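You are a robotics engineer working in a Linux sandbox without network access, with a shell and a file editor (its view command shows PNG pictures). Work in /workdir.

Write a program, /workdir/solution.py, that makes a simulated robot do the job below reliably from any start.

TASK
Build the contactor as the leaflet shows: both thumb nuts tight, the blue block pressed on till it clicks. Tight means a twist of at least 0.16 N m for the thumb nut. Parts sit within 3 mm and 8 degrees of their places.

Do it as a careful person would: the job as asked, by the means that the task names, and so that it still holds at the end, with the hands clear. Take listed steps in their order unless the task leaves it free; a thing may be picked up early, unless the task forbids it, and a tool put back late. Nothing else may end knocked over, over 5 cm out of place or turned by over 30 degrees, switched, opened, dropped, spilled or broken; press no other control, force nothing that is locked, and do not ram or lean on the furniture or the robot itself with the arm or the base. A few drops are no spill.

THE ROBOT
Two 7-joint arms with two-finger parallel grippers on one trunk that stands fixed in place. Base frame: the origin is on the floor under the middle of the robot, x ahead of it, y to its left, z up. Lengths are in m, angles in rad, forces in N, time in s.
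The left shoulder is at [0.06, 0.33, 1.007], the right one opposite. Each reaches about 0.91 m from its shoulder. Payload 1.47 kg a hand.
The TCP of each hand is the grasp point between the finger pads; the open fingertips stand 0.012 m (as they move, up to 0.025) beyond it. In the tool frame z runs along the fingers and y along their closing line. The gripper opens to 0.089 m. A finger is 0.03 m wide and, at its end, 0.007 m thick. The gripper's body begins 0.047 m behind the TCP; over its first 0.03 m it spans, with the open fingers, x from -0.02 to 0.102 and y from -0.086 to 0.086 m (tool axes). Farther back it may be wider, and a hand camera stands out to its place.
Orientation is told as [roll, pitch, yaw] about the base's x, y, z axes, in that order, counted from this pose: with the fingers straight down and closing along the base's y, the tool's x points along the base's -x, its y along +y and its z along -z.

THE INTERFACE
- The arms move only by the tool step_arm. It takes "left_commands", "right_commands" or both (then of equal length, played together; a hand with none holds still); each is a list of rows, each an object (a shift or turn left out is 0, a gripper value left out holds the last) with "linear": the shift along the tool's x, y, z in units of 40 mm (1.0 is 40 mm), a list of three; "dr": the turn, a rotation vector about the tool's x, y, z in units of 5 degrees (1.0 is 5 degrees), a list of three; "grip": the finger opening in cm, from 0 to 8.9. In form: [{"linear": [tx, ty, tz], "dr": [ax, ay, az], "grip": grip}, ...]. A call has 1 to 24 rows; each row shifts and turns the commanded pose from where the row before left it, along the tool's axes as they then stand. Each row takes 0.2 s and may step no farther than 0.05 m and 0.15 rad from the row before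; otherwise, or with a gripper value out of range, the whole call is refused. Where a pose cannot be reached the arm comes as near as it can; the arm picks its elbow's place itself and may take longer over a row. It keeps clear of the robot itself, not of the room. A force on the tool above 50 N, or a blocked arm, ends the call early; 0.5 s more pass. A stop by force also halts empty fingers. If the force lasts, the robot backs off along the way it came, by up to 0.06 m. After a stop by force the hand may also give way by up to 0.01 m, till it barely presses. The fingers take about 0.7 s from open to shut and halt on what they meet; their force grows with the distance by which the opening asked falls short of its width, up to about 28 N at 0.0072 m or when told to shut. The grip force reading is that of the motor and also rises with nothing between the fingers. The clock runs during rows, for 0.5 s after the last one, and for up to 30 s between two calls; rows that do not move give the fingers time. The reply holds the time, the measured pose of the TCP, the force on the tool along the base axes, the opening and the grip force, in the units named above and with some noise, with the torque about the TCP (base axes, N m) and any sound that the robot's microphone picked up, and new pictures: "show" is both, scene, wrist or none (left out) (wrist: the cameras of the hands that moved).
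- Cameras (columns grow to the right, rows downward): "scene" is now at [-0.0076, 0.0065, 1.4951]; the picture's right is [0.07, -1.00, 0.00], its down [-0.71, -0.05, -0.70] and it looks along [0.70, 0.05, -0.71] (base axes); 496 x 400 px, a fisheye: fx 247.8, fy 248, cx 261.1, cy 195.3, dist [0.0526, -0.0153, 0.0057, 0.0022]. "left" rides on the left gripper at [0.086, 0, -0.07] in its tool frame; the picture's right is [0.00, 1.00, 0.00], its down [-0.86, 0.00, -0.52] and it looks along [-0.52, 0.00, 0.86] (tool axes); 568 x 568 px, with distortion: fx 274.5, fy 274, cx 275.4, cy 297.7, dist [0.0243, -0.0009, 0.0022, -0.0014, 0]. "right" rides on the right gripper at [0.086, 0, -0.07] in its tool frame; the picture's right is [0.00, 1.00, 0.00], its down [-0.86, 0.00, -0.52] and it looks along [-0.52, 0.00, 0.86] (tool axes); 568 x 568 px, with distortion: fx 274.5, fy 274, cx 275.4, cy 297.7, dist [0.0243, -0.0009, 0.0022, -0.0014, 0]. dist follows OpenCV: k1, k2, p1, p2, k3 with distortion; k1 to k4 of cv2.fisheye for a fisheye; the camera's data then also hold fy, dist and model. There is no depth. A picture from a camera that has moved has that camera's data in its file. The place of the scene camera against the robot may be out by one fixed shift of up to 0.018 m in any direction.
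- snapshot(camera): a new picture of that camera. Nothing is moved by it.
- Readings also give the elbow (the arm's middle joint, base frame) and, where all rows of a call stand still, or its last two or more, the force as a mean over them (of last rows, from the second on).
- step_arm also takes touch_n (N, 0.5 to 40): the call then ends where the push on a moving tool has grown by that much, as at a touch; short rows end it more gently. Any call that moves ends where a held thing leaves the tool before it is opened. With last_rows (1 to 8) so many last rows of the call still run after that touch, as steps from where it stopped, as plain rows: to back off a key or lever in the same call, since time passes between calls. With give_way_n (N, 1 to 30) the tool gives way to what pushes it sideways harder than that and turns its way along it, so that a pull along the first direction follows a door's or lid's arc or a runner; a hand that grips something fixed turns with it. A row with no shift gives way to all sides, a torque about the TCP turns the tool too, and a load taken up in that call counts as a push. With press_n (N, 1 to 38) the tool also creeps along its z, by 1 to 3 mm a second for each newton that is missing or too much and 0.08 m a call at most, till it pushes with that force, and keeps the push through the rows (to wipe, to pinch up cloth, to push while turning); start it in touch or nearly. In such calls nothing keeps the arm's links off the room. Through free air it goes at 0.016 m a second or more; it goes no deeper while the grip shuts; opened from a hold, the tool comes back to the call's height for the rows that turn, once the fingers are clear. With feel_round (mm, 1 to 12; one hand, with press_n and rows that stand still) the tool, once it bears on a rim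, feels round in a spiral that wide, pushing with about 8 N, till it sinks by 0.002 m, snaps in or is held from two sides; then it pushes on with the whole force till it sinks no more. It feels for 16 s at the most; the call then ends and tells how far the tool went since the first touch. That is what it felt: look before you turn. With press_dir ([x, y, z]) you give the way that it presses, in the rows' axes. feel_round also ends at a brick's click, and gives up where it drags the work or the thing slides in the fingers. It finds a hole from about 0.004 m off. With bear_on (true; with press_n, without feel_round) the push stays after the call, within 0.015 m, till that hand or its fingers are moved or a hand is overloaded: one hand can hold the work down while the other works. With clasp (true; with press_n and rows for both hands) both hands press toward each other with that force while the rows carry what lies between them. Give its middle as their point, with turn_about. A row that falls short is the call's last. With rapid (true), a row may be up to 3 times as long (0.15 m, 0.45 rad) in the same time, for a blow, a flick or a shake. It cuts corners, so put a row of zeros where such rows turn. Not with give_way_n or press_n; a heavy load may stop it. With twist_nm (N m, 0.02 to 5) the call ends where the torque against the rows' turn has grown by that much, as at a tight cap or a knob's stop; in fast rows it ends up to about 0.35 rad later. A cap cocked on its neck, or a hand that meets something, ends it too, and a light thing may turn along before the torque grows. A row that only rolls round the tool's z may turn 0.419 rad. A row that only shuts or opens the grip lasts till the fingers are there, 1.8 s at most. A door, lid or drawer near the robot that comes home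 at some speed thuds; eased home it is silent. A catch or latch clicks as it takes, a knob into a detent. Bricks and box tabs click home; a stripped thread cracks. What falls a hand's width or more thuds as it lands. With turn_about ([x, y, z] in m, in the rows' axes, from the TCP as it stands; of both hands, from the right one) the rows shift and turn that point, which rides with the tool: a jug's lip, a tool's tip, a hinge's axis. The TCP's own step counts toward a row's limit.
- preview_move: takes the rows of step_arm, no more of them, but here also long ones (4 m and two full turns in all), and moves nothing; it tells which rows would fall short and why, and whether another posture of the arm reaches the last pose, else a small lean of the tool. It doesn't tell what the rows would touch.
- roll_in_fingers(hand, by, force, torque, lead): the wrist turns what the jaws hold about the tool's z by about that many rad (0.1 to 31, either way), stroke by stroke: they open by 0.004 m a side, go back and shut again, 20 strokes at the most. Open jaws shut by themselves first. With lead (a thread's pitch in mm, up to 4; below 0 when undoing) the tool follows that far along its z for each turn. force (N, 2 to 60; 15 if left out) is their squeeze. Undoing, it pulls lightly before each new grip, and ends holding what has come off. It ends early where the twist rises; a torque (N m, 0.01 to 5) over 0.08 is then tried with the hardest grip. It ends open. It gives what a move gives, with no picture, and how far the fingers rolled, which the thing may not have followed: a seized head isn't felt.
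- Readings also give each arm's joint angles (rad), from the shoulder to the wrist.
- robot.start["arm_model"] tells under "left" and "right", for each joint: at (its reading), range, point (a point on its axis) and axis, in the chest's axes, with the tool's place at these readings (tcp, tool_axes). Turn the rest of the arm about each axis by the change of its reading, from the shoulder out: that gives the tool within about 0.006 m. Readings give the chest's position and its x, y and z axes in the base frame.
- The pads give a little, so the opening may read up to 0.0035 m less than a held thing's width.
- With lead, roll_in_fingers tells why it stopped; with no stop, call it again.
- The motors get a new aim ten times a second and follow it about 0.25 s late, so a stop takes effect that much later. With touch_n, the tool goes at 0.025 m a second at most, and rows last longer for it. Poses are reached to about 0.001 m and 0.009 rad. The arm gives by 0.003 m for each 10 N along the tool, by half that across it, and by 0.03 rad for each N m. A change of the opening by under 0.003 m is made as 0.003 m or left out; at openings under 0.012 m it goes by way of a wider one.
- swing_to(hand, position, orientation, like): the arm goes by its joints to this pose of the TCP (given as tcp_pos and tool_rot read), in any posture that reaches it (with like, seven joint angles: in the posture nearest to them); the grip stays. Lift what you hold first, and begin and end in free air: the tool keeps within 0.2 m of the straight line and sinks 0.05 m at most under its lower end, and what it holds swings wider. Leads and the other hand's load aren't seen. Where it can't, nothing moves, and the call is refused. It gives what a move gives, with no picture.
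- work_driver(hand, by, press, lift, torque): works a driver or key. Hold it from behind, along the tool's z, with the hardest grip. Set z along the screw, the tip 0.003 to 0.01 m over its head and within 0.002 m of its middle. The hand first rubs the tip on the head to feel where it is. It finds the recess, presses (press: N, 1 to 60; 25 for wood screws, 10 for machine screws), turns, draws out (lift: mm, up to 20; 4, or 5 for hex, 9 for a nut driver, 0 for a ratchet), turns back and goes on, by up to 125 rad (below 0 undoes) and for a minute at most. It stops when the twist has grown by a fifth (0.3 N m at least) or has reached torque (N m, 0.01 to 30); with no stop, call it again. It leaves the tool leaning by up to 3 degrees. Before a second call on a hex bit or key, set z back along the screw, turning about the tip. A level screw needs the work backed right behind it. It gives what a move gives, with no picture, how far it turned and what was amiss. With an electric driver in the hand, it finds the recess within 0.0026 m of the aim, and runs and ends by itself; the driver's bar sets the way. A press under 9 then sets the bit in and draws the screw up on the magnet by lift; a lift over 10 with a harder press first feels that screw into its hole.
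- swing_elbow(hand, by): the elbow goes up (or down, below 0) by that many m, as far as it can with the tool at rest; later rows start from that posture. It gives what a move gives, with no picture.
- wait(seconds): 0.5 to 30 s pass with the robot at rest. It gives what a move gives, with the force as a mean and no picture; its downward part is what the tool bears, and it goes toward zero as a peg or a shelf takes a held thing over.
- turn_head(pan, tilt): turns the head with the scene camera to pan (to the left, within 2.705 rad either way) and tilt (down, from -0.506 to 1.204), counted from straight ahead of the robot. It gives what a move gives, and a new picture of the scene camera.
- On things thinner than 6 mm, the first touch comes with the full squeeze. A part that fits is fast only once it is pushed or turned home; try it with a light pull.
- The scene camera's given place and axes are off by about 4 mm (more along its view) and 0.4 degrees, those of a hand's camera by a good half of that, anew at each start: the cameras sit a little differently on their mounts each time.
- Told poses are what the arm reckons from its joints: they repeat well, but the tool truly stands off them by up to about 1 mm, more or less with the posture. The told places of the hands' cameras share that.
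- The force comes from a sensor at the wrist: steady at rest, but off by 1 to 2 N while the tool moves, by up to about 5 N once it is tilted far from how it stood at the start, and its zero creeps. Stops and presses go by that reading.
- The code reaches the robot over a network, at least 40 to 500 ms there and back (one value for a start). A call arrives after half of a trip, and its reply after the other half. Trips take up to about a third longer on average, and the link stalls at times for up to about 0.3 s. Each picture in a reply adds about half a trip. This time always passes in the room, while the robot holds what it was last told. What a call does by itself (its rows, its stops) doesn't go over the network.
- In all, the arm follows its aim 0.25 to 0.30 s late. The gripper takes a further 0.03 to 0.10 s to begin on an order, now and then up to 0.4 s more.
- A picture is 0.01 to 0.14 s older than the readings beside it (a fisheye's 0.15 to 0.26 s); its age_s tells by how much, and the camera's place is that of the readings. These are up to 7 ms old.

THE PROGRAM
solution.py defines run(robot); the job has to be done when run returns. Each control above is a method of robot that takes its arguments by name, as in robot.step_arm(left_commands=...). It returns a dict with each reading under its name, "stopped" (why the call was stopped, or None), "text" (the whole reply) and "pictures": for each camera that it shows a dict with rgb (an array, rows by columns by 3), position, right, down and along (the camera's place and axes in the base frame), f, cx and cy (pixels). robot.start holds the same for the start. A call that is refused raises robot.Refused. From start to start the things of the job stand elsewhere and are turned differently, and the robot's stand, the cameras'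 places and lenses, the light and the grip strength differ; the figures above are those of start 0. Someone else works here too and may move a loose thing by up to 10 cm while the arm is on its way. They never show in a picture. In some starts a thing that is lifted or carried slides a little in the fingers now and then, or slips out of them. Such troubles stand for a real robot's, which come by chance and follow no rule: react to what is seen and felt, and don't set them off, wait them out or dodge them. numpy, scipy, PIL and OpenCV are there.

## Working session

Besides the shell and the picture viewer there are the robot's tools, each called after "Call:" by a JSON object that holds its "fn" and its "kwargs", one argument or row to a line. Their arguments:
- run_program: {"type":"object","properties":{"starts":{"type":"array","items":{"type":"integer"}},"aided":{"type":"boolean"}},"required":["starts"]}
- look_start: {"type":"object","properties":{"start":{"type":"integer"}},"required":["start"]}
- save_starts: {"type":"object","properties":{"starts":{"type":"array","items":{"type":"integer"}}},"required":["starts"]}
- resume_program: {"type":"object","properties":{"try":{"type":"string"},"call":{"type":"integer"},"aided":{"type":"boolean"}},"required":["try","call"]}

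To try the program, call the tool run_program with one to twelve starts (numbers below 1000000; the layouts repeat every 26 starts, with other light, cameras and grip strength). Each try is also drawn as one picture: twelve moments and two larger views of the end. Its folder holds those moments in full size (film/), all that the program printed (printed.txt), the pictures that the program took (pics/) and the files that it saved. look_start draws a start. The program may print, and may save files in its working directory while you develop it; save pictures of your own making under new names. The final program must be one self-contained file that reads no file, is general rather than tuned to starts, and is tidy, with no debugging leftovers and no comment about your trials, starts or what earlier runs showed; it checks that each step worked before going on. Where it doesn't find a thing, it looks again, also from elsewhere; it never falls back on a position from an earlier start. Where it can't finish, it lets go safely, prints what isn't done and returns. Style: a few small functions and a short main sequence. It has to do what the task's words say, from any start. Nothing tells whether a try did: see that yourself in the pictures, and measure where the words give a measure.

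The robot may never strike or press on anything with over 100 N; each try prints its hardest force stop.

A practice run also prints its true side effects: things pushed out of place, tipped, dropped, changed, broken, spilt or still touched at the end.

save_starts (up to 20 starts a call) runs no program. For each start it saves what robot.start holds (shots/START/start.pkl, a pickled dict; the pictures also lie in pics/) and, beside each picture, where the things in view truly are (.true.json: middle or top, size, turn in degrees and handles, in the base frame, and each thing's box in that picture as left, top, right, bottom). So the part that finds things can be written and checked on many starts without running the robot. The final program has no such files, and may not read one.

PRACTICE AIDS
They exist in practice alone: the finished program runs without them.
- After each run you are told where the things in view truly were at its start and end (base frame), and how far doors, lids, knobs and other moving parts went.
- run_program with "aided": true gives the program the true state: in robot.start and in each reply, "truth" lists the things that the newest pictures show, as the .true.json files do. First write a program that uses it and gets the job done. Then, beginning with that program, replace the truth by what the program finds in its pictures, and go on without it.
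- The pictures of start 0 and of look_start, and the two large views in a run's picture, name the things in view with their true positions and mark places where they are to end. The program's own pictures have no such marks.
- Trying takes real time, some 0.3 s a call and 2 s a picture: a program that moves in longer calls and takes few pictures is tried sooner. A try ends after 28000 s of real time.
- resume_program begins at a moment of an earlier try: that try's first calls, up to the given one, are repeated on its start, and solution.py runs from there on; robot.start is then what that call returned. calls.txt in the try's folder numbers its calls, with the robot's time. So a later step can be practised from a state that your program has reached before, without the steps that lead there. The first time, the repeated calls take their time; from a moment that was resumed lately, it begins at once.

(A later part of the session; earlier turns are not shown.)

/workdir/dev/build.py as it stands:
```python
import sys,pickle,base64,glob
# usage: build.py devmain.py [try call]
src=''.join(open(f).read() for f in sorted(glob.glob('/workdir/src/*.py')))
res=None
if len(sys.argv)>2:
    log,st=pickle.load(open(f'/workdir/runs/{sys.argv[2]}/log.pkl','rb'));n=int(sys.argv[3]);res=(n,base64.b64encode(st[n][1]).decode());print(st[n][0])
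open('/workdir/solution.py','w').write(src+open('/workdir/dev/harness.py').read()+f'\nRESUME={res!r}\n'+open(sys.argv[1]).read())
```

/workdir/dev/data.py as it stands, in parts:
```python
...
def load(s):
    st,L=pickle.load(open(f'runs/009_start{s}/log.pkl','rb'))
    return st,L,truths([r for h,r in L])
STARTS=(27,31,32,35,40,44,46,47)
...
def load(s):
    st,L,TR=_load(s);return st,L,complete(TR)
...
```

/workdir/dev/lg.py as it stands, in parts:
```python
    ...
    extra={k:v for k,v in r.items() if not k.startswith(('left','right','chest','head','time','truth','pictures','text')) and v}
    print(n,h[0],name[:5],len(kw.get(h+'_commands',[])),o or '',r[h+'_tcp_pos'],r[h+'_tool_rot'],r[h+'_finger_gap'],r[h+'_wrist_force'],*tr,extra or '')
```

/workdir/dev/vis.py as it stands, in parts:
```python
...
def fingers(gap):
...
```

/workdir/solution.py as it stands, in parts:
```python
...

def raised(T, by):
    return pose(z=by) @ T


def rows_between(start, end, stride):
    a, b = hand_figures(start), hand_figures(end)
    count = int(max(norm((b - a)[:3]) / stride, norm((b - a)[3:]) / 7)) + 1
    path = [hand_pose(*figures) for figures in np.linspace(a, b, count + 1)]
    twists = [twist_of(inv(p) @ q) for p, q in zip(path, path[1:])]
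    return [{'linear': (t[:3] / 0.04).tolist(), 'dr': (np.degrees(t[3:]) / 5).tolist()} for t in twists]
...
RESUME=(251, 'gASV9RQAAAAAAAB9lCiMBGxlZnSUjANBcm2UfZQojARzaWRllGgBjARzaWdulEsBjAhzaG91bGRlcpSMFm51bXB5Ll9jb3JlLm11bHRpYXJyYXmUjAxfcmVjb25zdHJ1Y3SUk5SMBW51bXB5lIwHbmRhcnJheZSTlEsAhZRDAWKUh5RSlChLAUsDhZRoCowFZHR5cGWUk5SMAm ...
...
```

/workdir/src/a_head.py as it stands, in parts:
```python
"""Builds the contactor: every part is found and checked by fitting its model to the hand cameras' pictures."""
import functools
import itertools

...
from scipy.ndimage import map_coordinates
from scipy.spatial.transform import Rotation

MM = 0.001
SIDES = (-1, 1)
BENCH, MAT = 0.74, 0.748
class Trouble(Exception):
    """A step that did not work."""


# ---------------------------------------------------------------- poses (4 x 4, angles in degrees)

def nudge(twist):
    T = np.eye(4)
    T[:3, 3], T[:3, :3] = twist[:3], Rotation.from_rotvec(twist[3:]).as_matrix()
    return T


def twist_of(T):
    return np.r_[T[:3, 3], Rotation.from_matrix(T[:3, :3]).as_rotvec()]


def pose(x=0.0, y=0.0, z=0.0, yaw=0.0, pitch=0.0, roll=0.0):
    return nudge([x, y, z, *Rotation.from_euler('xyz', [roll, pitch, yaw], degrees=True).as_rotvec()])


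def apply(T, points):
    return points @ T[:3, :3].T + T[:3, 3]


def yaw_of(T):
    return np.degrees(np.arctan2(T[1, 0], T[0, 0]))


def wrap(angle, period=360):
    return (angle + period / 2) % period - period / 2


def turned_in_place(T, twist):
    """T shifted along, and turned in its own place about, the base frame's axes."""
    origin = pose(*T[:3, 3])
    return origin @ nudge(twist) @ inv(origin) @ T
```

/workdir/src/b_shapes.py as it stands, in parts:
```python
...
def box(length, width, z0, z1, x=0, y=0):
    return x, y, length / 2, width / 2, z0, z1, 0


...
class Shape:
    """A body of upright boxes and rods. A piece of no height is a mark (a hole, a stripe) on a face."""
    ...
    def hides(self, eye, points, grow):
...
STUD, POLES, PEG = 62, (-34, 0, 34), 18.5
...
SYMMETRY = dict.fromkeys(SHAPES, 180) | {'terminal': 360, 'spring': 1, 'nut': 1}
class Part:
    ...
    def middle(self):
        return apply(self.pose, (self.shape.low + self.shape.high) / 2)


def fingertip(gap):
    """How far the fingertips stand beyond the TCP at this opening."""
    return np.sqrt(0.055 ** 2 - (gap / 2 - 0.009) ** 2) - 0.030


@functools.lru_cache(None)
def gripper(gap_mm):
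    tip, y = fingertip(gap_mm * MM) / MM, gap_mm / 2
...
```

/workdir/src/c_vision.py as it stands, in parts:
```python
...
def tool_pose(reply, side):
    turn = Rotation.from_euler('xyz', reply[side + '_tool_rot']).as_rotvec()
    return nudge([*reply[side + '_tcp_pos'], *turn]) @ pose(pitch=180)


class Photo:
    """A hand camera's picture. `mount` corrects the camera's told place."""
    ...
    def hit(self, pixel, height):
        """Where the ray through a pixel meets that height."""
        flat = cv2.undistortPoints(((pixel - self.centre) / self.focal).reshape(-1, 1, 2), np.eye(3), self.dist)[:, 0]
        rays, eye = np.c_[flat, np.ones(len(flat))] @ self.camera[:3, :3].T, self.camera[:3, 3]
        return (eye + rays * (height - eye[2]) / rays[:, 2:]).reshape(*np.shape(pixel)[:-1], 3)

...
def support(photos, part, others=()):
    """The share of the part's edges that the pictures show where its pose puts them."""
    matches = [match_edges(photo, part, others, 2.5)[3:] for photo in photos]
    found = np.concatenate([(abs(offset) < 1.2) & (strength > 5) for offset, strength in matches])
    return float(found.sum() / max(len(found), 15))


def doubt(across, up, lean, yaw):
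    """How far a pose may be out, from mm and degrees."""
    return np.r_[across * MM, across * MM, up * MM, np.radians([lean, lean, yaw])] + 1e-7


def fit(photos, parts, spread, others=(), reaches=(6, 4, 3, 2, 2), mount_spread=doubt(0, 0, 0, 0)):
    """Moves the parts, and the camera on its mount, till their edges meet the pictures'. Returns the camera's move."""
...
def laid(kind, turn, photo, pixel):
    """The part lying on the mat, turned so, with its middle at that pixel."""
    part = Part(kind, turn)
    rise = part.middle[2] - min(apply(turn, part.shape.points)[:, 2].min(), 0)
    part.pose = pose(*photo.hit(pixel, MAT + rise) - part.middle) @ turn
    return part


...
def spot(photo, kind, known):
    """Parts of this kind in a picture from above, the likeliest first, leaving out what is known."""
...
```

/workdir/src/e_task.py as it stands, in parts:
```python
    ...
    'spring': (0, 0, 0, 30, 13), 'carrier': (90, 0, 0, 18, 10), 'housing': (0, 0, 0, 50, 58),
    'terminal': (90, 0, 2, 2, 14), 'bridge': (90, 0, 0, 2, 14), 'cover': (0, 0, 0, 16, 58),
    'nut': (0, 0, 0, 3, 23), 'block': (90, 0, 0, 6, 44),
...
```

```bash
cd /workdir && cp -r src dev/src_v0
python3 - <<'E'
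import re
p='/workdir/src/a_head.py';s=open(p).read()
s=s.replace("import functools\n","import collections\nimport functools\n").replace("from scipy.spatial.transform","from scipy.spatial import ConvexHull, cKDTree\nfrom scipy.spatial.transform")
s=s.replace('''def yaw_of(T):''','''def raised(T, by):
    return pose(z=by) @ T


def at_height(T, z):
    return raised(T, z - T[2, 3])


def yaw_of(T):''')
open(p,'w').write(s)
p='/workdir/src/b_shapes.py';s=open(p).read()
s=s.replace('''        return apply(self.pose, (self.shape.low + self.shape.high) / 2)
''','''        return apply(self.pose, (self.shape.low + self.shape.high) / 2)

    @property
    def points(self):
        return apply(self.pose, self.shape.points)

    def alike(self):
        """The poses in which the part looks as it does now."""
        return [self.pose @ pose(yaw=yaw) for yaw in range(0, 360, max(SYMMETRY[self.kind], 30))]
''')
s=s.rstrip()+'''


CAMERA_AND_MOTOR = Shape(box(170, 100, -150, -58, 20))


'''
open(p,'w').write(s)
E
cat > src/d_arm.py <<'E'
# ---------------------------------------------------------------- moving

CLEAR = BENCH + 0.15  # nothing on the bench stands this high


def hand_pose(x, y, z, heading=0.0, tilt=0.0, roll=0.0):
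    """Fingers down, the camera toward `heading`; `tilt` swings the fingertips that way."""
    return pose(x, y, z, heading, -tilt, 180 + roll)


def hand_figures(T):
    roll, pitch, heading = Rotation.from_matrix(T[:3, :3]).as_euler('xyz', degrees=True)
    return np.r_[T[:3, 3], heading, -pitch, wrap(roll - 180)]


def path_between(start, end, stride):
    a, b = hand_figures(start), hand_figures(end)
    count = int(max(norm((b - a)[:3]) / stride, norm((b - a)[3:]) / 7)) + 1
    return [hand_pose(*figures) for figures in np.linspace(a, b, count + 1)[1:]]


def overhead(grasp):
    """A pose from which the camera looks steeply down on what the fingers would hold at `grasp`."""
    x, y, z, heading, tilt, _ = hand_figures(grasp)
    back = 0.06 * (1 - tilt / 45)
    return pose(x, y, 0, heading) @ hand_pose(-back, 0, max(z + 0.04, CLEAR + 0.025), 0, tilt)


class Arm:
    """One arm. `pose` is where the tool reads, `aim` where it was told to be, `held` its `load`'s pose in the tool."""

    def __init__(self, robot, side):
        self.robot, self.side, self.sign = robot, side, 1 if side == 'left' else -1
        self.shoulder = np.add(robot.start['arm_model'][side]['point'][1], robot.start['chest position'])
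        self.mount, self.load, self.held = np.eye(4), None, None
        self.read(robot.start)

    def read(self, reply):
        self.pose = self.aim = tool_pose(reply, self.side)
        self.gap = reply[self.side + '_finger_gap']
        if self.load and (self.gap < 3 * MM or 'left the tool' in str(reply['stopped'])):
            self.load = None
            raise Trouble('it slipped out of the fingers')
        return reply

    def step(self, rows, aim, **options):
        reply = self.read(self.robot.step_arm(**{self.side + '_commands': rows}, **options))
        if reply['stopped']:
            aim = at_height(aim, self.pose[2, 3])
        lag = twist_of(inv(aim) @ self.pose)
        if norm(lag[:3]) < 2.5 * MM and norm(lag[3:]) < 0.02:
            self.aim = aim @ nudge(0.15 * lag)
        return reply

    def follow(self, path, **options):
        """Whether the tool went all the way. Only a move with `touch_n` may end early."""
        for i in range(0, len(path), 24):
            leg = path[i:i + 24]
            twists = [twist_of(inv(p) @ q) for p, q in zip([self.aim] + leg, leg)]
            rows = [{'linear': (t[:3] / 0.04).tolist(), 'dr': (np.degrees(t[3:]) / 5).tolist()} for t in twists]
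            if self.step(rows, leg[-1], **options)['stopped']:
                expect(options, 'the arm met something')
                return False
        return True

    def move(self, target, stride=0.04, **options):
        return self.follow(path_between(self.aim, target, stride), **options)

    def grip(self, gap):
        self.step([{'grip': min(gap * 100, 8.9)}, {}], self.aim)

    def release(self):
        self.load = None
        self.grip(self.gap + 0.008)

    def look(self, target=None):
        if target is not None:
            self.move(target)
        return Photo(self.step([{}], self.aim, show='wrist'), self.side, self.mount)

    def travel(self, target):
        """With an empty hand: up, across above everything and down."""
        level = CLEAR + 0.025
        for corner in (self.aim, target):
            if corner[2, 3] < level - 2 * MM:
                self.move(at_height(corner, level))
        self.move(target)

    def park(self):
        """Out of the other arm's way, with the elbow set upright again."""
        self.move(at_height(self.aim, max(self.aim[2, 3], CLEAR + 0.075)))
        home = hand_pose(0.52, self.sign * 0.36, CLEAR + 0.12, 0, 15)
        turn = Rotation.from_matrix((home @ pose(pitch=180))[:3, :3]).as_euler('xyz')
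        try:
            self.read(self.robot.swing_to(hand=self.side, position=home[:3, 3].tolist(), orientation=turn.tolist(),
                                          like=[0, 0, 0, 2, 0, 1, 0]))
        except self.robot.Refused:
            say('SWING REFUSED')  #D
            self.move(home)

    def reaches(self, T):
        flange = apply(T, np.array([0, 0, -0.247])) - self.shoulder
        stretch = np.hypot(flange @ T[:3, 2], norm(np.cross(flange, T[:3, 2])) - 0.076)
        return stretch < 0.622 and abs(yaw_of(T)) < 140


E
cat > src/e_bench.py <<'E'
# ---------------------------------------------------------------- keeping track of the parts

KITS = {'left': dict(housing=1, carrier=1, coil=1, pad=1, core=1, spring=2),
        'right': dict(cover=1, block=1, bridge=3, terminal=6, nut=2)}
SEEN = 0.45  # the share of its edges that a part has to show


class Bench:
    """The parts as last seen, `built` in or `loose`, and the outline of each arm's kit on its mat."""

    def __init__(self):
        self.built, self.loose, self.outlines = [], [], {}

    @property
    def parts(self):
        return self.built + self.loose

    def obstacles(self, but):
        return np.vstack([np.zeros(3)] + [part.points for part in self.parts if part is not but])

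    def gather(self, photos, kind, count):
        """Takes note of up to `count` new parts of a kind."""
        found = sorted((s for photo in photos for s in spot(photo, kind, self.parts)), key=lambda s: -s[0])
        new = []
        for score, part in found:
            if score > 0.36 and len(new) < count and all(norm(part.middle - p.middle) > 0.015 for p in new):
                new.append(part)
        say('gather', kind, len(new), [round(s, 2) for s, p in found[:2 * count + 1]])  #D
        self.loose += new
        return new

    def locate(self, photos, part, spread):
        """Refines a part's pose, and tells whether the newest picture shows it there. What is built moves as one."""
        before, tried = part.pose, []
        for shift in ((0, 0, 0), (0, 3, 0), (0, -3, 0), (3, 0, 0), (-3, 0, 0), (0, 0, -8 * (spread[2] > 2.5 * MM))):
            part.pose = pose(*np.multiply(shift, MM)) @ before
            fit(photos, [part], spread, self.parts)
            tried.append((support(photos, part, self.parts) + 0.03 * (not tried), part.pose))
            if tried[-1][0] > 0.9:
                break
        part.pose = max(tried, key=lambda t: t[0])[1]
        seen, moved = support(photos[-1:], part, self.parts) > SEEN, part.pose @ inv(before)
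        say('locate', part.kind, fig(part.pose), 'by', fig(inv(before) @ part.pose)[[0, 1, 2, 5]], [round(support([p], part, self.parts), 2) for p in photos], np.array([t[0] for t in tried]), err(part))  #D
        part.pose = before
        for other in (self.built if part in self.built else [part]) if seen else ():
            other.pose = moved @ other.pose
        return seen

    def blocked(self, part, tool, gap, margin, held=None):
        """Whether the hand, and the part if it is held, would come that near to another part on the way down."""
        bodies = [(gripper(round(gap / MM)), tool), (CAMERA_AND_MOTOR, tool)]
        bodies += [] if held is None else [(part.shape, tool @ held)]
        points, below = self.obstacles(part), tool[:3, 3] - [0, 0, 100]
        points = points[norm((points - below)[:, :2], axis=1) < 0.2]
        return any(shape.hides(apply(inv(place), below), apply(inv(place), points), margin).any() for shape, place in bodies)

    def free_place(self, arm, part, yaw):
        """A roomy place for the part on the arm's mat, within easy reach."""
        others, outline = cKDTree(self.obstacles(part)[:, :2]), self.outlines[arm.side]

        def merit(place):
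            points = apply(place, part.shape.points[::4])[:, :2]
            outside = max((points @ outline[:, :2].T + outline[:, 2]).max(), 0)
            return min(others.query(points)[0].min(), 0.05) - 3 * outside - 0.05 * norm((place - part.pose)[:3, 3])

        grid = itertools.product(np.arange(0.56, 0.72, 0.015), arm.sign * np.arange(0.14, 0.45, 0.015))
        return max((pose(x, y, MAT, yaw) for x, y in grid), key=merit)


def survey(arm, bench):
    """Finds the parts on the arm's mat and, by seeing them from several sides, how its camera sits on the hand."""
    y = 0.27 * arm.sign
    photos = [arm.look(hand_pose(0.56, y, 1.0, 0, 25)), arm.look(hand_pose(0.67, y, 0.98, 0, 31))]
    parts = [p for kind, count in KITS[arm.side].items() for p in bench.gather(photos, kind, count) if kind != 'spring']
    expect(len(parts) > 2, f'the {arm.side} kit was not found')
    for headings in ((0, 35), (90, -90)):
        photos += [arm.look(hand_pose(0.63, y, 0.89, heading)) for heading in headings]
        arm.mount = arm.mount @ fit(photos, parts, doubt(5, 0.3, 0, 5), bench.parts, (10, 7, 5, 3, 2, 2), doubt(3, 3, 0.4, 0.4))
    bench.outlines[arm.side] = ConvexHull(np.vstack([part.points[:, :2] for part in parts])).equations
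    say('mount', fig(arm.mount), len(parts), min(support(photos, p, bench.parts) for p in parts))  #D
    arm.park()


def search(arm, bench, kind):
    """Looks over the bench from one place after another for a part that is not where it was."""
    arm.park()
    arm.grip(0.089)
    views = [(0.56, 0.27), (0.57, 0.03), (0.68, 0.3), (0.68, 0.03), (0.5, 0.15), (0.56, 0.42), (0.56, -0.08)]
    for x, y in views[kind == 'base':]:
        for part in bench.gather([arm.look(hand_pose(x, y * arm.sign, 1.0, 0, 25 if x > 0.52 else 15))], kind, 1):
            say('found', fig(part.pose), err(part))  #D
            return part
        say('truth', truth(kind))  #D
    raise Trouble('it was not found')


E
git mv 2>/dev/null; rm src/e_task.py
cat > src/f_task.py <<'E'
# ---------------------------------------------------------------- handling

# The hand's heading against the part, where the fingertips go on it, and its width there (mm).
Hold = collections.namedtuple('Hold', 'heading x y z width')
FITTING_HOLDS = {
    'base': [Hold(90, STUD, 0, 85, 6)], 'pad': [Hold(180, 0, 0, 3.5, 18)], 'core': [Hold(180, 0, 0, 18, 18)],
    'coil': [Hold(180, 0, 0, 2, 46)], 'spring': [Hold(90, 0, 0, 30, 13)], 'carrier': [Hold(90, 0, 0, 18, 10)],
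    'housing': [Hold(180, 0, 0, 50, 58)], 'terminal': [Hold(90, 0, 2, 2, 14), Hold(-90, 0, 2, 2, 14)],
    'bridge': [Hold(90, 0, 0, 2, 14)], 'cover': [Hold(0, 0, 0, 16, 58)], 'nut': [Hold(90, 0, 0, 3, 24)],
    'block': [Hold(90, 0, 0, 6, 44)],
}
# These serve only to bring a part to where its fitting hold can be had.
SPARE_HOLDS = {
    'pad': [Hold(90, 0, 0, 2, 68)], 'core': [Hold(90, 0, 0, 18, 68)], 'coil': [Hold(90, 0, 0, 2, 49)],
    'carrier': [Hold(180, 0, 0, 22, 10)], 'housing': [Hold(90, 0, -6.5, 73, 5)],
    'terminal': [Hold(0, 0, -2.5, 4, 18), Hold(180, 0, -2.5, 4, 18)], 'bridge': [Hold(0, 0, 0, 2, 32)],
    'cover': [Hold(90, 0, 10, 37, 20)], 'block': [Hold(0, 0, 0, 6, 46)],
}
PLAY = 0.012  # how much wider than a part the fingers open to take it


def choose_hold(arm, bench, part, holds, place):
    """A hold (the part's pose in the tool, its width) by which the arm can bring the part to that place, or None."""
    starts = sorted(part.alike(), key=lambda T: abs(wrap(yaw_of(T) - yaw_of(place))))
    for tilt, hold, start in itertools.product(range(0, 41, 4), holds, starts):
        tips = np.array([hold.x, hold.y, hold.z + 15 * np.sin(np.radians(tilt))]) * MM
        on_part = hand_pose(*tips, hold.heading, tilt) @ pose(z=-fingertip(hold.width * MM))
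        if (arm.reaches(place @ on_part) and arm.reaches(start @ on_part)
                and not bench.blocked(part, start @ on_part, hold.width * MM + PLAY, MM)):
            part.pose = start
            say('hold', tuple(hold), 'tilt', tilt)  #D
            return inv(on_part), hold.width * MM
    return None


def pick(arm, bench, part, held, width):
    """Looks at the part from two heights, takes it and measures how it sits in the fingers."""
    arm.grip(width + PLAY)
    arm.travel(overhead(part.pose @ inv(held)))
    photos = [arm.look()]
    expect(bench.locate(photos, part, doubt(5, 0, 0, 5)), 'it is no longer where it was')
    photos.append(arm.look(at_height(part.pose @ inv(held), part.points[:, 2].max() + 0.036)))
    expect(bench.locate(photos, part, doubt(3, 3, 0, 3)), 'it is no longer where it was')
    grasp = part.pose @ inv(held)
    arm.move(grasp, 0.004, touch_n=4)
    expect(norm((arm.pose - grasp)[:3, 3]) < 2.5 * MM, 'the fingers did not get round it')
    arm.grip(0)
    say('gripped', arm.gap, hand_figures(arm.pose)[3:])  #D
    expect(abs(arm.gap - width) < 2.5 * MM, 'the fingers did not close on it')
    fit([arm.look()], [part], doubt(0.7, 0.05, 0.1, 1), bench.parts)
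    arm.load, arm.held = part, inv(arm.pose) @ part.pose


def carry(arm, bench, place, lift=0.012, stride=0.02):
    """Brings the load over a place, rising wherever something stands in the way."""
    arm.move(raised(arm.aim, lift), 0.005)
    path = [arm.aim]
    for tool in path_between(arm.aim, at_height(place @ inv(arm.held), arm.aim[2, 3]), stride):
        while bench.blocked(arm.load, at_height(tool, path[-1][2, 3]), arm.gap, 0.012, arm.held):
            path.append(raised(path[-1], 0.012))
        path.append(at_height(tool, path[-1][2, 3]))
    arm.follow(path)


def put_down(arm, bench, place, lift=0.012):
    part = arm.load
    carry(arm, bench, place, lift + max(place[2, 3] - (arm.pose @ arm.held)[2, 3], 0), 0.01)
    arm.move(raised(place, -0.01) @ inv(arm.held), 0.002, touch_n=3)
    part.pose = place
    arm.release()


def take_for(arm, bench, part, place):
    """Picks the part up so that it can be fitted at that place, after moving it nearer or into the open if need be."""
    kind, yaw = part.kind, yaw_of(place)
    for _ in range(3):
        hold = choose_hold(arm, bench, part, FITTING_HOLDS[kind], place)
        if hold:
            return pick(arm, bench, part, *hold)
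        for turn in (0, 60, -60):
            between = bench.free_place(arm, part, yaw + turn)
            hold = choose_hold(arm, bench, part, FITTING_HOLDS[kind] + SPARE_HOLDS.get(kind, []), between)
            if hold:
                break
        expect(hold, 'the fingers cannot get at it')
        say('via', fig(between))  #D
        pick(arm, bench, part, *hold)
        put_down(arm, bench, between, 0.003 if kind == 'housing' else 0.012)  # by a peg, the housing can only be slid
    raise Trouble('it could not be brought within reach')


# ---------------------------------------------------------------- building

# `seat` is the part's place on its `mate`. It meets the mate `entry` mm above that and is let go `short` mm above it.
Step = collections.namedtuple('Step', 'kind mate seat entry short', defaults=[0])
WORKPLACE = pose(0.615, 0.008, BENCH, -90)
STEPS = [
    Step('pad', 'base', pose(z=0.006), 16, 13),
    Step('core', 'base', pose(z=0.014), 8),
    Step('coil', 'base', pose(z=0.024), 26),
    *[Step('spring', 'base', pose(s * STUD * MM, z=0.008), 120, 24) for s in SIDES],
    Step('carrier', 'base', pose(z=0.053), 72),
    Step('housing', 'base', pose(z=0.006), 62),
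    *[Step('terminal', 'housing', pose(x * MM, s * PEG * MM, 0.072, 90 - 90 * s), 8) for s in SIDES for x in POLES],
    *[Step('bridge', 'carrier', pose(x * MM, z=0.039), 13) for x in POLES],
    Step('cover', 'housing', pose(z=0.072), 18),
    *[Step('nut', 'cover', pose(s * STUD * MM, z=0.036), 14, 6) for s in SIDES],
    Step('block', 'cover', pose(z=0.036), 6),
]


def place_base(arm, bench):
    """Sets the base down square, where both hands reach it from straight above."""
    base = search(arm, bench, 'base')
    off = inv(WORKPLACE) @ base.pose
    if norm(off[:2, 3]) > 0.01 or abs(wrap(yaw_of(off), 180)) > 5:
        hold = choose_hold(arm, bench, base, FITTING_HOLDS['base'], WORKPLACE)
        expect(hold, 'the fingers cannot get at it')
        pick(arm, bench, base, *hold)
        put_down(arm, bench, WORKPLACE)
    base.pose = min(base.alike(), key=lambda T: abs(wrap(yaw_of(T) - yaw_of(WORKPLACE))))
    arm.travel(overhead(hand_pose(*base.middle)))
    photos = [arm.look(), arm.look(hand_pose(*base.middle[:2], CLEAR + 0.025))]
    expect(bench.locate(photos, base, doubt(3, 2, 0, 3)), 'it does not stand where it was put')
    bench.loose.remove(base)
    bench.built.append(base)


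def line_up(arm, bench, mate, step):
    """Brings the load just over its seat, seeing that the mate is still in place and the load has not slid."""
    part, photos = arm.load, []
    carry(arm, bench, mate.pose @ step.seat)
    for spread in (doubt(3, 0, 0, 3), doubt(2, 0.5, 0, 2)):
        if photos:
            hover = raised(mate.pose @ step.seat, (step.entry + 5) * MM) @ inv(arm.held)
            expect(arm.move(hover, 0.004, touch_n=4), 'something is in its way')
        photos.append(arm.look())
        part.pose = arm.pose @ arm.held
        s0, e0 = support(photos[-1:], part, bench.parts), err(part)  #D
        fit(photos[-1:], [part], doubt(2, 2, 2, 1), bench.parts)
        slid = twist_of(inv(arm.pose @ arm.held) @ part.pose)
        say('slid', fig(nudge(slid)), round(s0, 2), round(support(photos[-1:], part, bench.parts), 2), arm.gap, e0)  #D
        expect(norm(slid[:3]) < 4 * MM and norm(slid[3:]) < 0.1, 'it slid in the fingers')
        seen = bench.locate(photos, mate, spread)
    expect(seen, 'the contactor is no longer where it was')


def lower(arm, goal):
    """Lowers the load lightly. Where it bears too early, it is lifted and tried again along a small spiral."""
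    centre, lowest, tries = goal, arm.pose[2, 3] + 0.01, 0
    while tries < 30:
        radius, angle = 0.5 * MM * np.sqrt(tries), 2.4 * tries
        aim = turned_in_place(centre, [radius * np.cos(angle), radius * np.sin(angle), 0, 0, 0, 4 * radius * np.sin(1.7 * tries)])
        arm.move(at_height(aim, arm.aim[2, 3]))
        arm.move(raised(aim, -1.5 * MM), MM, touch_n=2)
        say('peck', tries, (arm.pose - goal)[:3, 3] * 1000)  #D
        if arm.pose[2, 3] - goal[2, 3] < min(1.6 + 0.2 * tries, 2.6) * MM:
            return
        tries += 1
        if arm.pose[2, 3] < lowest - 3 * MM:
            centre, lowest, tries = aim, arm.pose[2, 3], 1
        arm.move(raised(arm.aim, 2 * MM))
    raise Trouble('it does not go down onto its seat')


def tighten(arm):
    """Runs the nut down its stud till the wrist feels well over the twist asked for."""
    arm.load = None
    for _ in range(6):
        reply = arm.read(arm.robot.roll_in_fingers(hand=arm.side, by=25, lead=1.0, torque=0.25))
        say('roll', fig(arm.pose), reply['fingers rolled'], reply['stopped'], reply.get('heard'))  #D
        if 'rose to the torque' in str(reply['stopped']):
            return
    raise Trouble('it did not come tight')


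def press_home(arm, block):
    """Presses on the block's ridge, to both sides of its middle, harder and harder till it clicks."""
    ridge = block.pose @ hand_pose(0, 0, 0.031 + fingertip(0.02), 90)
    arm.move(at_height(arm.aim, ridge[2, 3] + 0.008))
    arm.grip(0.02)
    arm.move(raised(ridge, -3 * MM), MM, touch_n=3)
    for force in (15, 24, 32, 38, 38):
        reply = arm.step([{}] * 10, arm.aim, press_n=force)
        say('press', force, reply[arm.side + '_wrist_force'], (arm.pose - ridge)[:3, 3] * 1000, reply.get('heard'))  #D
        if any(sound in str(reply.get('heard')) for sound in ('snap', 'click')):
            return
    raise Trouble('it did not click')


def check_seated(arm, bench, part, mate, seat):
    arm.travel(hand_pose(*part.middle[:2], CLEAR + 0.025))
    photos = [arm.look(), arm.look(overhead(hand_pose(*part.middle)))]
    bench.locate(photos, mate, doubt(2, 1, 0, 2))
    part.pose = mate.pose @ seat
    seen = bench.locate(photos, part, doubt(2, 2, 0, 2))
    off = twist_of(inv(mate.pose @ seat) @ part.pose)
    say('seated', seen, fig(nudge(off)))  #D
    expect(seen and norm(off[:3]) < 3 * MM and norm(off[3:]) < np.radians(8), 'it does not sit in its place')


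def install(arm, bench, step):
    """Fetches one part and fits it."""
    mate = next(part for part in bench.built if part.kind == step.mate)
    place = mate.pose @ step.seat
    spares = [part for part in bench.loose if part.kind == step.kind] or [search(arm, bench, step.kind)]
    part = min(spares, key=lambda p: abs(wrap(yaw_of(p.pose) - yaw_of(place), SYMMETRY[p.kind])) // 45 + abs(p.pose[1, 3]))
    try:
        take_for(arm, bench, part, place)
        line_up(arm, bench, mate, step)
        lower(arm, raised(mate.pose @ step.seat, step.short * MM) @ inv(arm.held))
        part.pose = mate.pose @ step.seat
        if step.kind == 'nut':
            tighten(arm)
        else:
            arm.release()
        if step.kind == 'block':
            press_home(arm, part)
        check_seated(arm, bench, part, mate, step.seat)
        bench.built.append(part)
    finally:
        bench.loose.remove(part)


def withdraw(arm, bench):
    """Puts back what the hand still holds, and clears the bench."""
    if arm.load:
        put_down(arm, bench, bench.free_place(arm, arm.load, yaw_of(arm.pose @ arm.held)))
    elif arm.pose[2, 3] < CLEAR:
        arm.release()
    arm.park()


E
python3 - <<'E'
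p='/workdir/src/a_head.py';s=open(p).read()
s=s.replace('''    """A step that did not work."""
''','''    """A step that did not work."""


def expect(condition, otherwise):
    if not condition:
        raise Trouble(otherwise)
''')
open(p,'w').write(s)
p='/workdir/src/c_vision.py';s=open(p).read()
s=s.replace("photo.hit(pixel, MAT + rise)","photo.hit(pixel, (BENCH if kind == 'base' else MAT) + rise)")
open(p,'w').write(s)
E
cat > dev/harness.py <<'E'

# ======== DEV HARNESS
import pickle, base64, sys, traceback, types, time
np.set_printoptions(precision=2, suppress=True, linewidth=200)
class Spy:
    def __init__(s, robot, n=0):
        s._r=robot; s.start=s.last=s.seen=robot.start; s.Refused=robot.Refused; s.n=n; s.log={}; s.hook=None
    def __getattr__(s, name):
        if name.startswith('_'): raise AttributeError(name)
        f=getattr(s._r,name)
        def call(**kw):
            r=f(**kw); s.n+=1; s.last=r
            q=dict(r); q['pictures']={k:{a:b for a,b in v.items() if a!='rgb'} for k,v in r.get('pictures',{}).items()}
            if q['pictures']: s.seen=r
            s.log[s.n]=(name,kw,q)
            if r.get('stopped') and 'as much as was asked' not in r['stopped']: say('STOPPED',r['stopped'][:110])
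            if r.get('heard'): say('HEARD',r['heard'])
            return r
        return call
    def __reduce__(s): return (int,())
def fig(T):
    e=Rotation.from_matrix(T[:3,:3]).as_euler('xyz',degrees=True); return np.r_[T[:3,3]*1000,e].round(1)+0
LINES=[]
def say(*a): LINES.append(' '.join(' '.join(map(str,(f'[{SPY.n}]',)+a)).split()).replace('[ ','['))
def truth(kind): return [(t['centre'],t['yaw'],t['tilt']) for t in SPY.seen.get('truth',[]) if t['name'].endswith(kind)]
def err(part):
    ts=sorted(truth(part.kind),key=lambda t:norm(t[0]-part.middle))
    if not ts: return ''
    return f"T{((ts[0][0]-part.middle)*1000).round(1)} {wrap(ts[0][1]-yaw_of(part.pose),SYMMETRY[part.kind]):.0f} {ts[0][2]}"
def plain(o):
    if isinstance(o,Part): return ('Part',id(o),{k:v for k,v in o.__dict__.items() if k!='shape'})
    if isinstance(o,Arm): return ('Arm',id(o),{k:plain(v) for k,v in o.__dict__.items() if k!='robot'})
    if isinstance(o,Bench): return ('Bench',id(o),{k:plain(v) for k,v in o.__dict__.items()})
    if isinstance(o,list): return [plain(x) for x in o]
    return o
def unplain(o,memo={}):
    if isinstance(o,tuple) and o[0] in('Part','Arm','Bench'):
        if o[1] not in memo:
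            p=memo[o[1]]=Part(o[2]['kind'],None) if o[0]=='Part' else Bench() if o[0]=='Bench' else Arm.__new__(Arm)
            p.__dict__.update({k:unplain(v) for k,v in o[2].items()})
            if o[0]=='Arm': p.robot=SPY
        return memo[o[1]]
    if isinstance(o,list): return [unplain(x) for x in o]
    return o
STATES={};WORLD=[]
def mark(tag):
    STATES[SPY.n]=(tag,pickle.dumps(plain(WORLD))); say('=====',tag,'t',SPY.last['time_s'])
def run(robot):
    global SPY
    SPY=Spy(robot,RESUME[0] if RESUME else 0)
    try:
        if RESUME: WORLD[:]=unplain(pickle.loads(base64.b64decode(RESUME[1])))
        devmain(SPY)
    except BaseException: say('CRASH',traceback.format_exc()[-700:])
    pickle.dump((SPY.log,STATES),open('log.pkl','wb'))
    open('say.txt','w').write('\n'.join(LINES)+'\n')
    print('\n'.join([l[:150] for l in LINES if any(k in l for k in('TROUBLE','CRASH','DONE'))][-5:]))
E
cat > dev/m5.py <<'E'
def attempt(action,arm,bench,*a):
    for k in range(4):
        try:
            action(arm,bench,*a);arm.park();return
        except Trouble as t:
            say('TROUBLE',a[0].kind if a else 'base',t);mark('trouble')
            bench.loose=[p for p in bench.loose if p.kind!='base']
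            if 'not found' in str(t): break
            try: withdraw(arm,bench)
            except Trouble as t: say('TROUBLE2',t);withdraw(arm,bench)
    raise SystemExit('gave up')
def devmain(robot):
    if not WORLD:
        WORLD[:]=L,R,bench=Arm(robot,'left'),Arm(robot,'right'),Bench()
        L.park();R.park();survey(L,bench);survey(R,bench)
    L,R,bench=WORLD
    if not bench.built: mark('base');attempt(place_base,R,bench)
    for step in STEPS[len(bench.built)-1:]:
        mark(step.kind);attempt(install,L if step.kind in KITS['left'] else R,bench,step)
    mark('end');say('DONE')
E
python3 dev/build.py dev/m5.py && python3 -c "import solution" && wc -l src/*
```

```text
   68 src/a_head.py
  154 src/b_shapes.py
  194 src/c_vision.py
  106 src/d_arm.py
   96 src/e_bench.py
  233 src/f_task.py
  851 total
```

```bash
cd /workdir && cat > dev/t10.py <<'E'
import sys,time,types;sys.path[:0]=['/workdir','/workdir/dev']
import solution as S
from solution import *
from data import load,STARTS
for s in STARTS:
    st,L,TR=load(s)
    rob=types.SimpleNamespace(start=st,Refused=Exception);S.SPY=Spy(rob)
    A={h:Arm(rob,h) for h in KITS};b=Bench()
    b.loose=[Part(k,pose(x,y,z,yaw)) for k,x,y,z,yaw in TR]
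    for h in KITS: b.outlines[h]=ConvexHull(np.vstack([p.points[:,:2] for p in b.loose if p.kind in KITS[h]])).equations
    base=b.loose[0];out=[];t=time.time()
    h=choose_hold(A['right'],b,base,FITTING_HOLDS['base'],WORKPLACE);out.append(('base',h and hand_figures(base.pose@inv(h[0]))[3:5].round().tolist()))
    b.loose.remove(base);base.pose=WORKPLACE;b.built.append(base)
    for step in STEPS:
        arm=A['left' if step.kind in KITS['left'] else 'right']
        mate=next(p for p in b.built if p.kind==step.mate);place=mate.pose@step.seat
        part=min([p for p in b.loose if p.kind==step.kind],key=lambda p: abs(wrap(yaw_of(p.pose) - yaw_of(place), SYMMETRY[p.kind])) // 45 + abs(p.pose[1, 3]))
        h=choose_hold(arm,b,part,FITTING_HOLDS[step.kind],place);tag=''
        if not h:
            v=b.free_place(arm,part,-90);h=choose_hold(arm,b,part,FITTING_HOLDS[step.kind]+SPARE_HOLDS.get(step.kind,[]),v)
            tag=f'via{fig(v)[:2]}{h and hand_figures(part.pose@inv(h[0]))[4].round()}';part.pose=v;h=choose_hold(arm,b,part,FITTING_HOLDS[step.kind],place)
        arm.aim=arm.pose=part.pose@inv(h[0]);arm.load=part;arm.held,arm.gap=h;P=[]
        def follow(path,**k): P.extend(path);arm.aim=arm.pose=path[-1]
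        arm.follow=follow;tl=hand_figures(arm.aim)[4].round();carry(arm,b,place)
        out.append(f"{step.kind[:3]}{tag} t{tl:.0f} h{((arm.aim@arm.held-place)[2,3]*1000-step.entry):.0f}")
        b.loose.remove(part);part.pose=place;b.built.append(part)
    print(s,round(time.time()-t,1),*out)
E
python3 dev/t10.py
```

```text
27 3.2 ('base', [36.0, 20.0]) pad t-0 h118 cor t-0 h118 coi t-0 h90 spr t-0 h12 spr t-0 h12 car t-0 h15 houvia[710. 320.]20.0 t-0 h72 ter t-0 h54 ter t-0 h54 ter t-0 h54 ter t-0 h54 ter t-0 h54 ter t-0 h54 bri t-0 h35 bri t-0 h35 bri t-0 h35 covvia[ 710. -290.]24.0 t-0 h44 nut t-0 h12 nut t-0 h12 blo t8 h32
31 3.3 ('base', [6.0, 8.0]) pad t-0 h118 cor t-0 h118 coi t-0 h90 spr t-0 h12 spr t-0 h12 car t8 h15 houvia[710. 275.]20.0 t-0 h72 ter t-0 h54 ter t-0 h54 ter t-0 h54 ter t-0 h54 ter t-0 h54 ter t-0 h54 bri t-0 h35 bri t-0 h35 bri t-0 h35 covvia[ 710. -260.]20.0 t-0 h44 nut t-0 h12 nut t-0 h12 blo t-0 h32
32 2.9 ('base', [-17.0, 12.0]) pad t-0 h118 cor t-0 h118 coi t-0 h90 spr t-0 h12 spr t-0 h12 car t-0 h15 houvia[710. 305.]24.0 t-0 h72 ter t-0 h54 ter t-0 h54 ter t-0 h54 ter t-0 h54 ter t-0 h54 ter t-0 h54 bri t-0 h35 bri t-0 h35 bri t-0 h35 covvia[ 710. -275.]20.0 t-0 h44 nut t-0 h12 nut t-0 h12 blo t-0 h32
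35 3.4 ('base', [1.0, 16.0]) pad t-0 h118 cor t-0 h118 coi t-0 h90 spr t-0 h12 spr t-0 h12 car t-0 h15 houvia[710. 260.]16.0 t-0 h72 ter t-0 h54 ter t-0 h54 ter t-0 h54 ter t-0 h54 ter t-0 h54 ter t-0 h54 bri t-0 h35 bri t-0 h35 bri t-0 h35 covvia[ 710. -260.]20.0 t-0 h44 nut t-0 h12 nut t-0 h12 blo t-0 h32
40 2.8 ('base', [22.0, 8.0]) pad t-0 h118 cor t-0 h118 coi t-0 h90 spr t-0 h12 spr t-0 h12 car t8 h15 houvia[710. 305.]24.0 t-0 h72 ter t-0 h54 ter t-0 h54 ter t-0 h54 ter t-0 h54 ter t-0 h54 ter t-0 h54 bri t8 h35 bri t4 h35 bri t-0 h35 covvia[ 710. -230.]24.0 t-0 h44 nut t-0 h12 nut t-0 h12 blo t-0 h32
44 3.6 ('base', [24.0, 28.0]) pad t-0 h118 cor t-0 h118 coi t-0 h90 spr t-0 h12 spr t-0 h12 car t4 h15 houvia[710. 320.]20.0 t-0 h72 ter t-0 h54 ter t-0 h54 ter t-0 h54 ter t-0 h54 ter t-0 h54 ter t-0 h54 bri t-0 h35 bri t-0 h35 bri t-0 h35 covvia[ 710. -275.]16.0 t-0 h44 nut t-0 h12 nut t-0 h12 blo t-0 h32
46 3.0 ('base', [-7.0, 24.0]) pad t-0 h118 cor t-0 h118 coi t-0 h90 spr t-0 h12 spr t-0 h12 car t4 h15 houvia[710. 290.]24.0 t-0 h72 ter t-0 h54 ter t-0 h54 ter t-0 h54 ter t-0 h54 ter t-0 h54 ter t-0 h54 bri t4 h35 bri t-0 h35 bri t-0 h35 covvia[ 710. -230.]24.0 t-0 h44 nut t-0 h12 nut t-0 h12 blo t-0 h32
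47 3.4 ('base', [-23.0, 12.0]) pad t-0 h118 cor t-0 h118 coi t-0 h90 spr t-0 h12 spr t-0 h12 car t4 h15 houvia[710. 305.]20.0 t-0 h72 ter t-0 h54 ter t-0 h54 ter t-0 h54 ter t-0 h54 ter t-0 h54 ter t-0 h54 bri t-0 h35 bri t-0 h35 bri t-0 h35 covvia[ 680. -320.]24.0 t-0 h44 nut t-0 h12 nut t-0 h12 blo t4 h32
```

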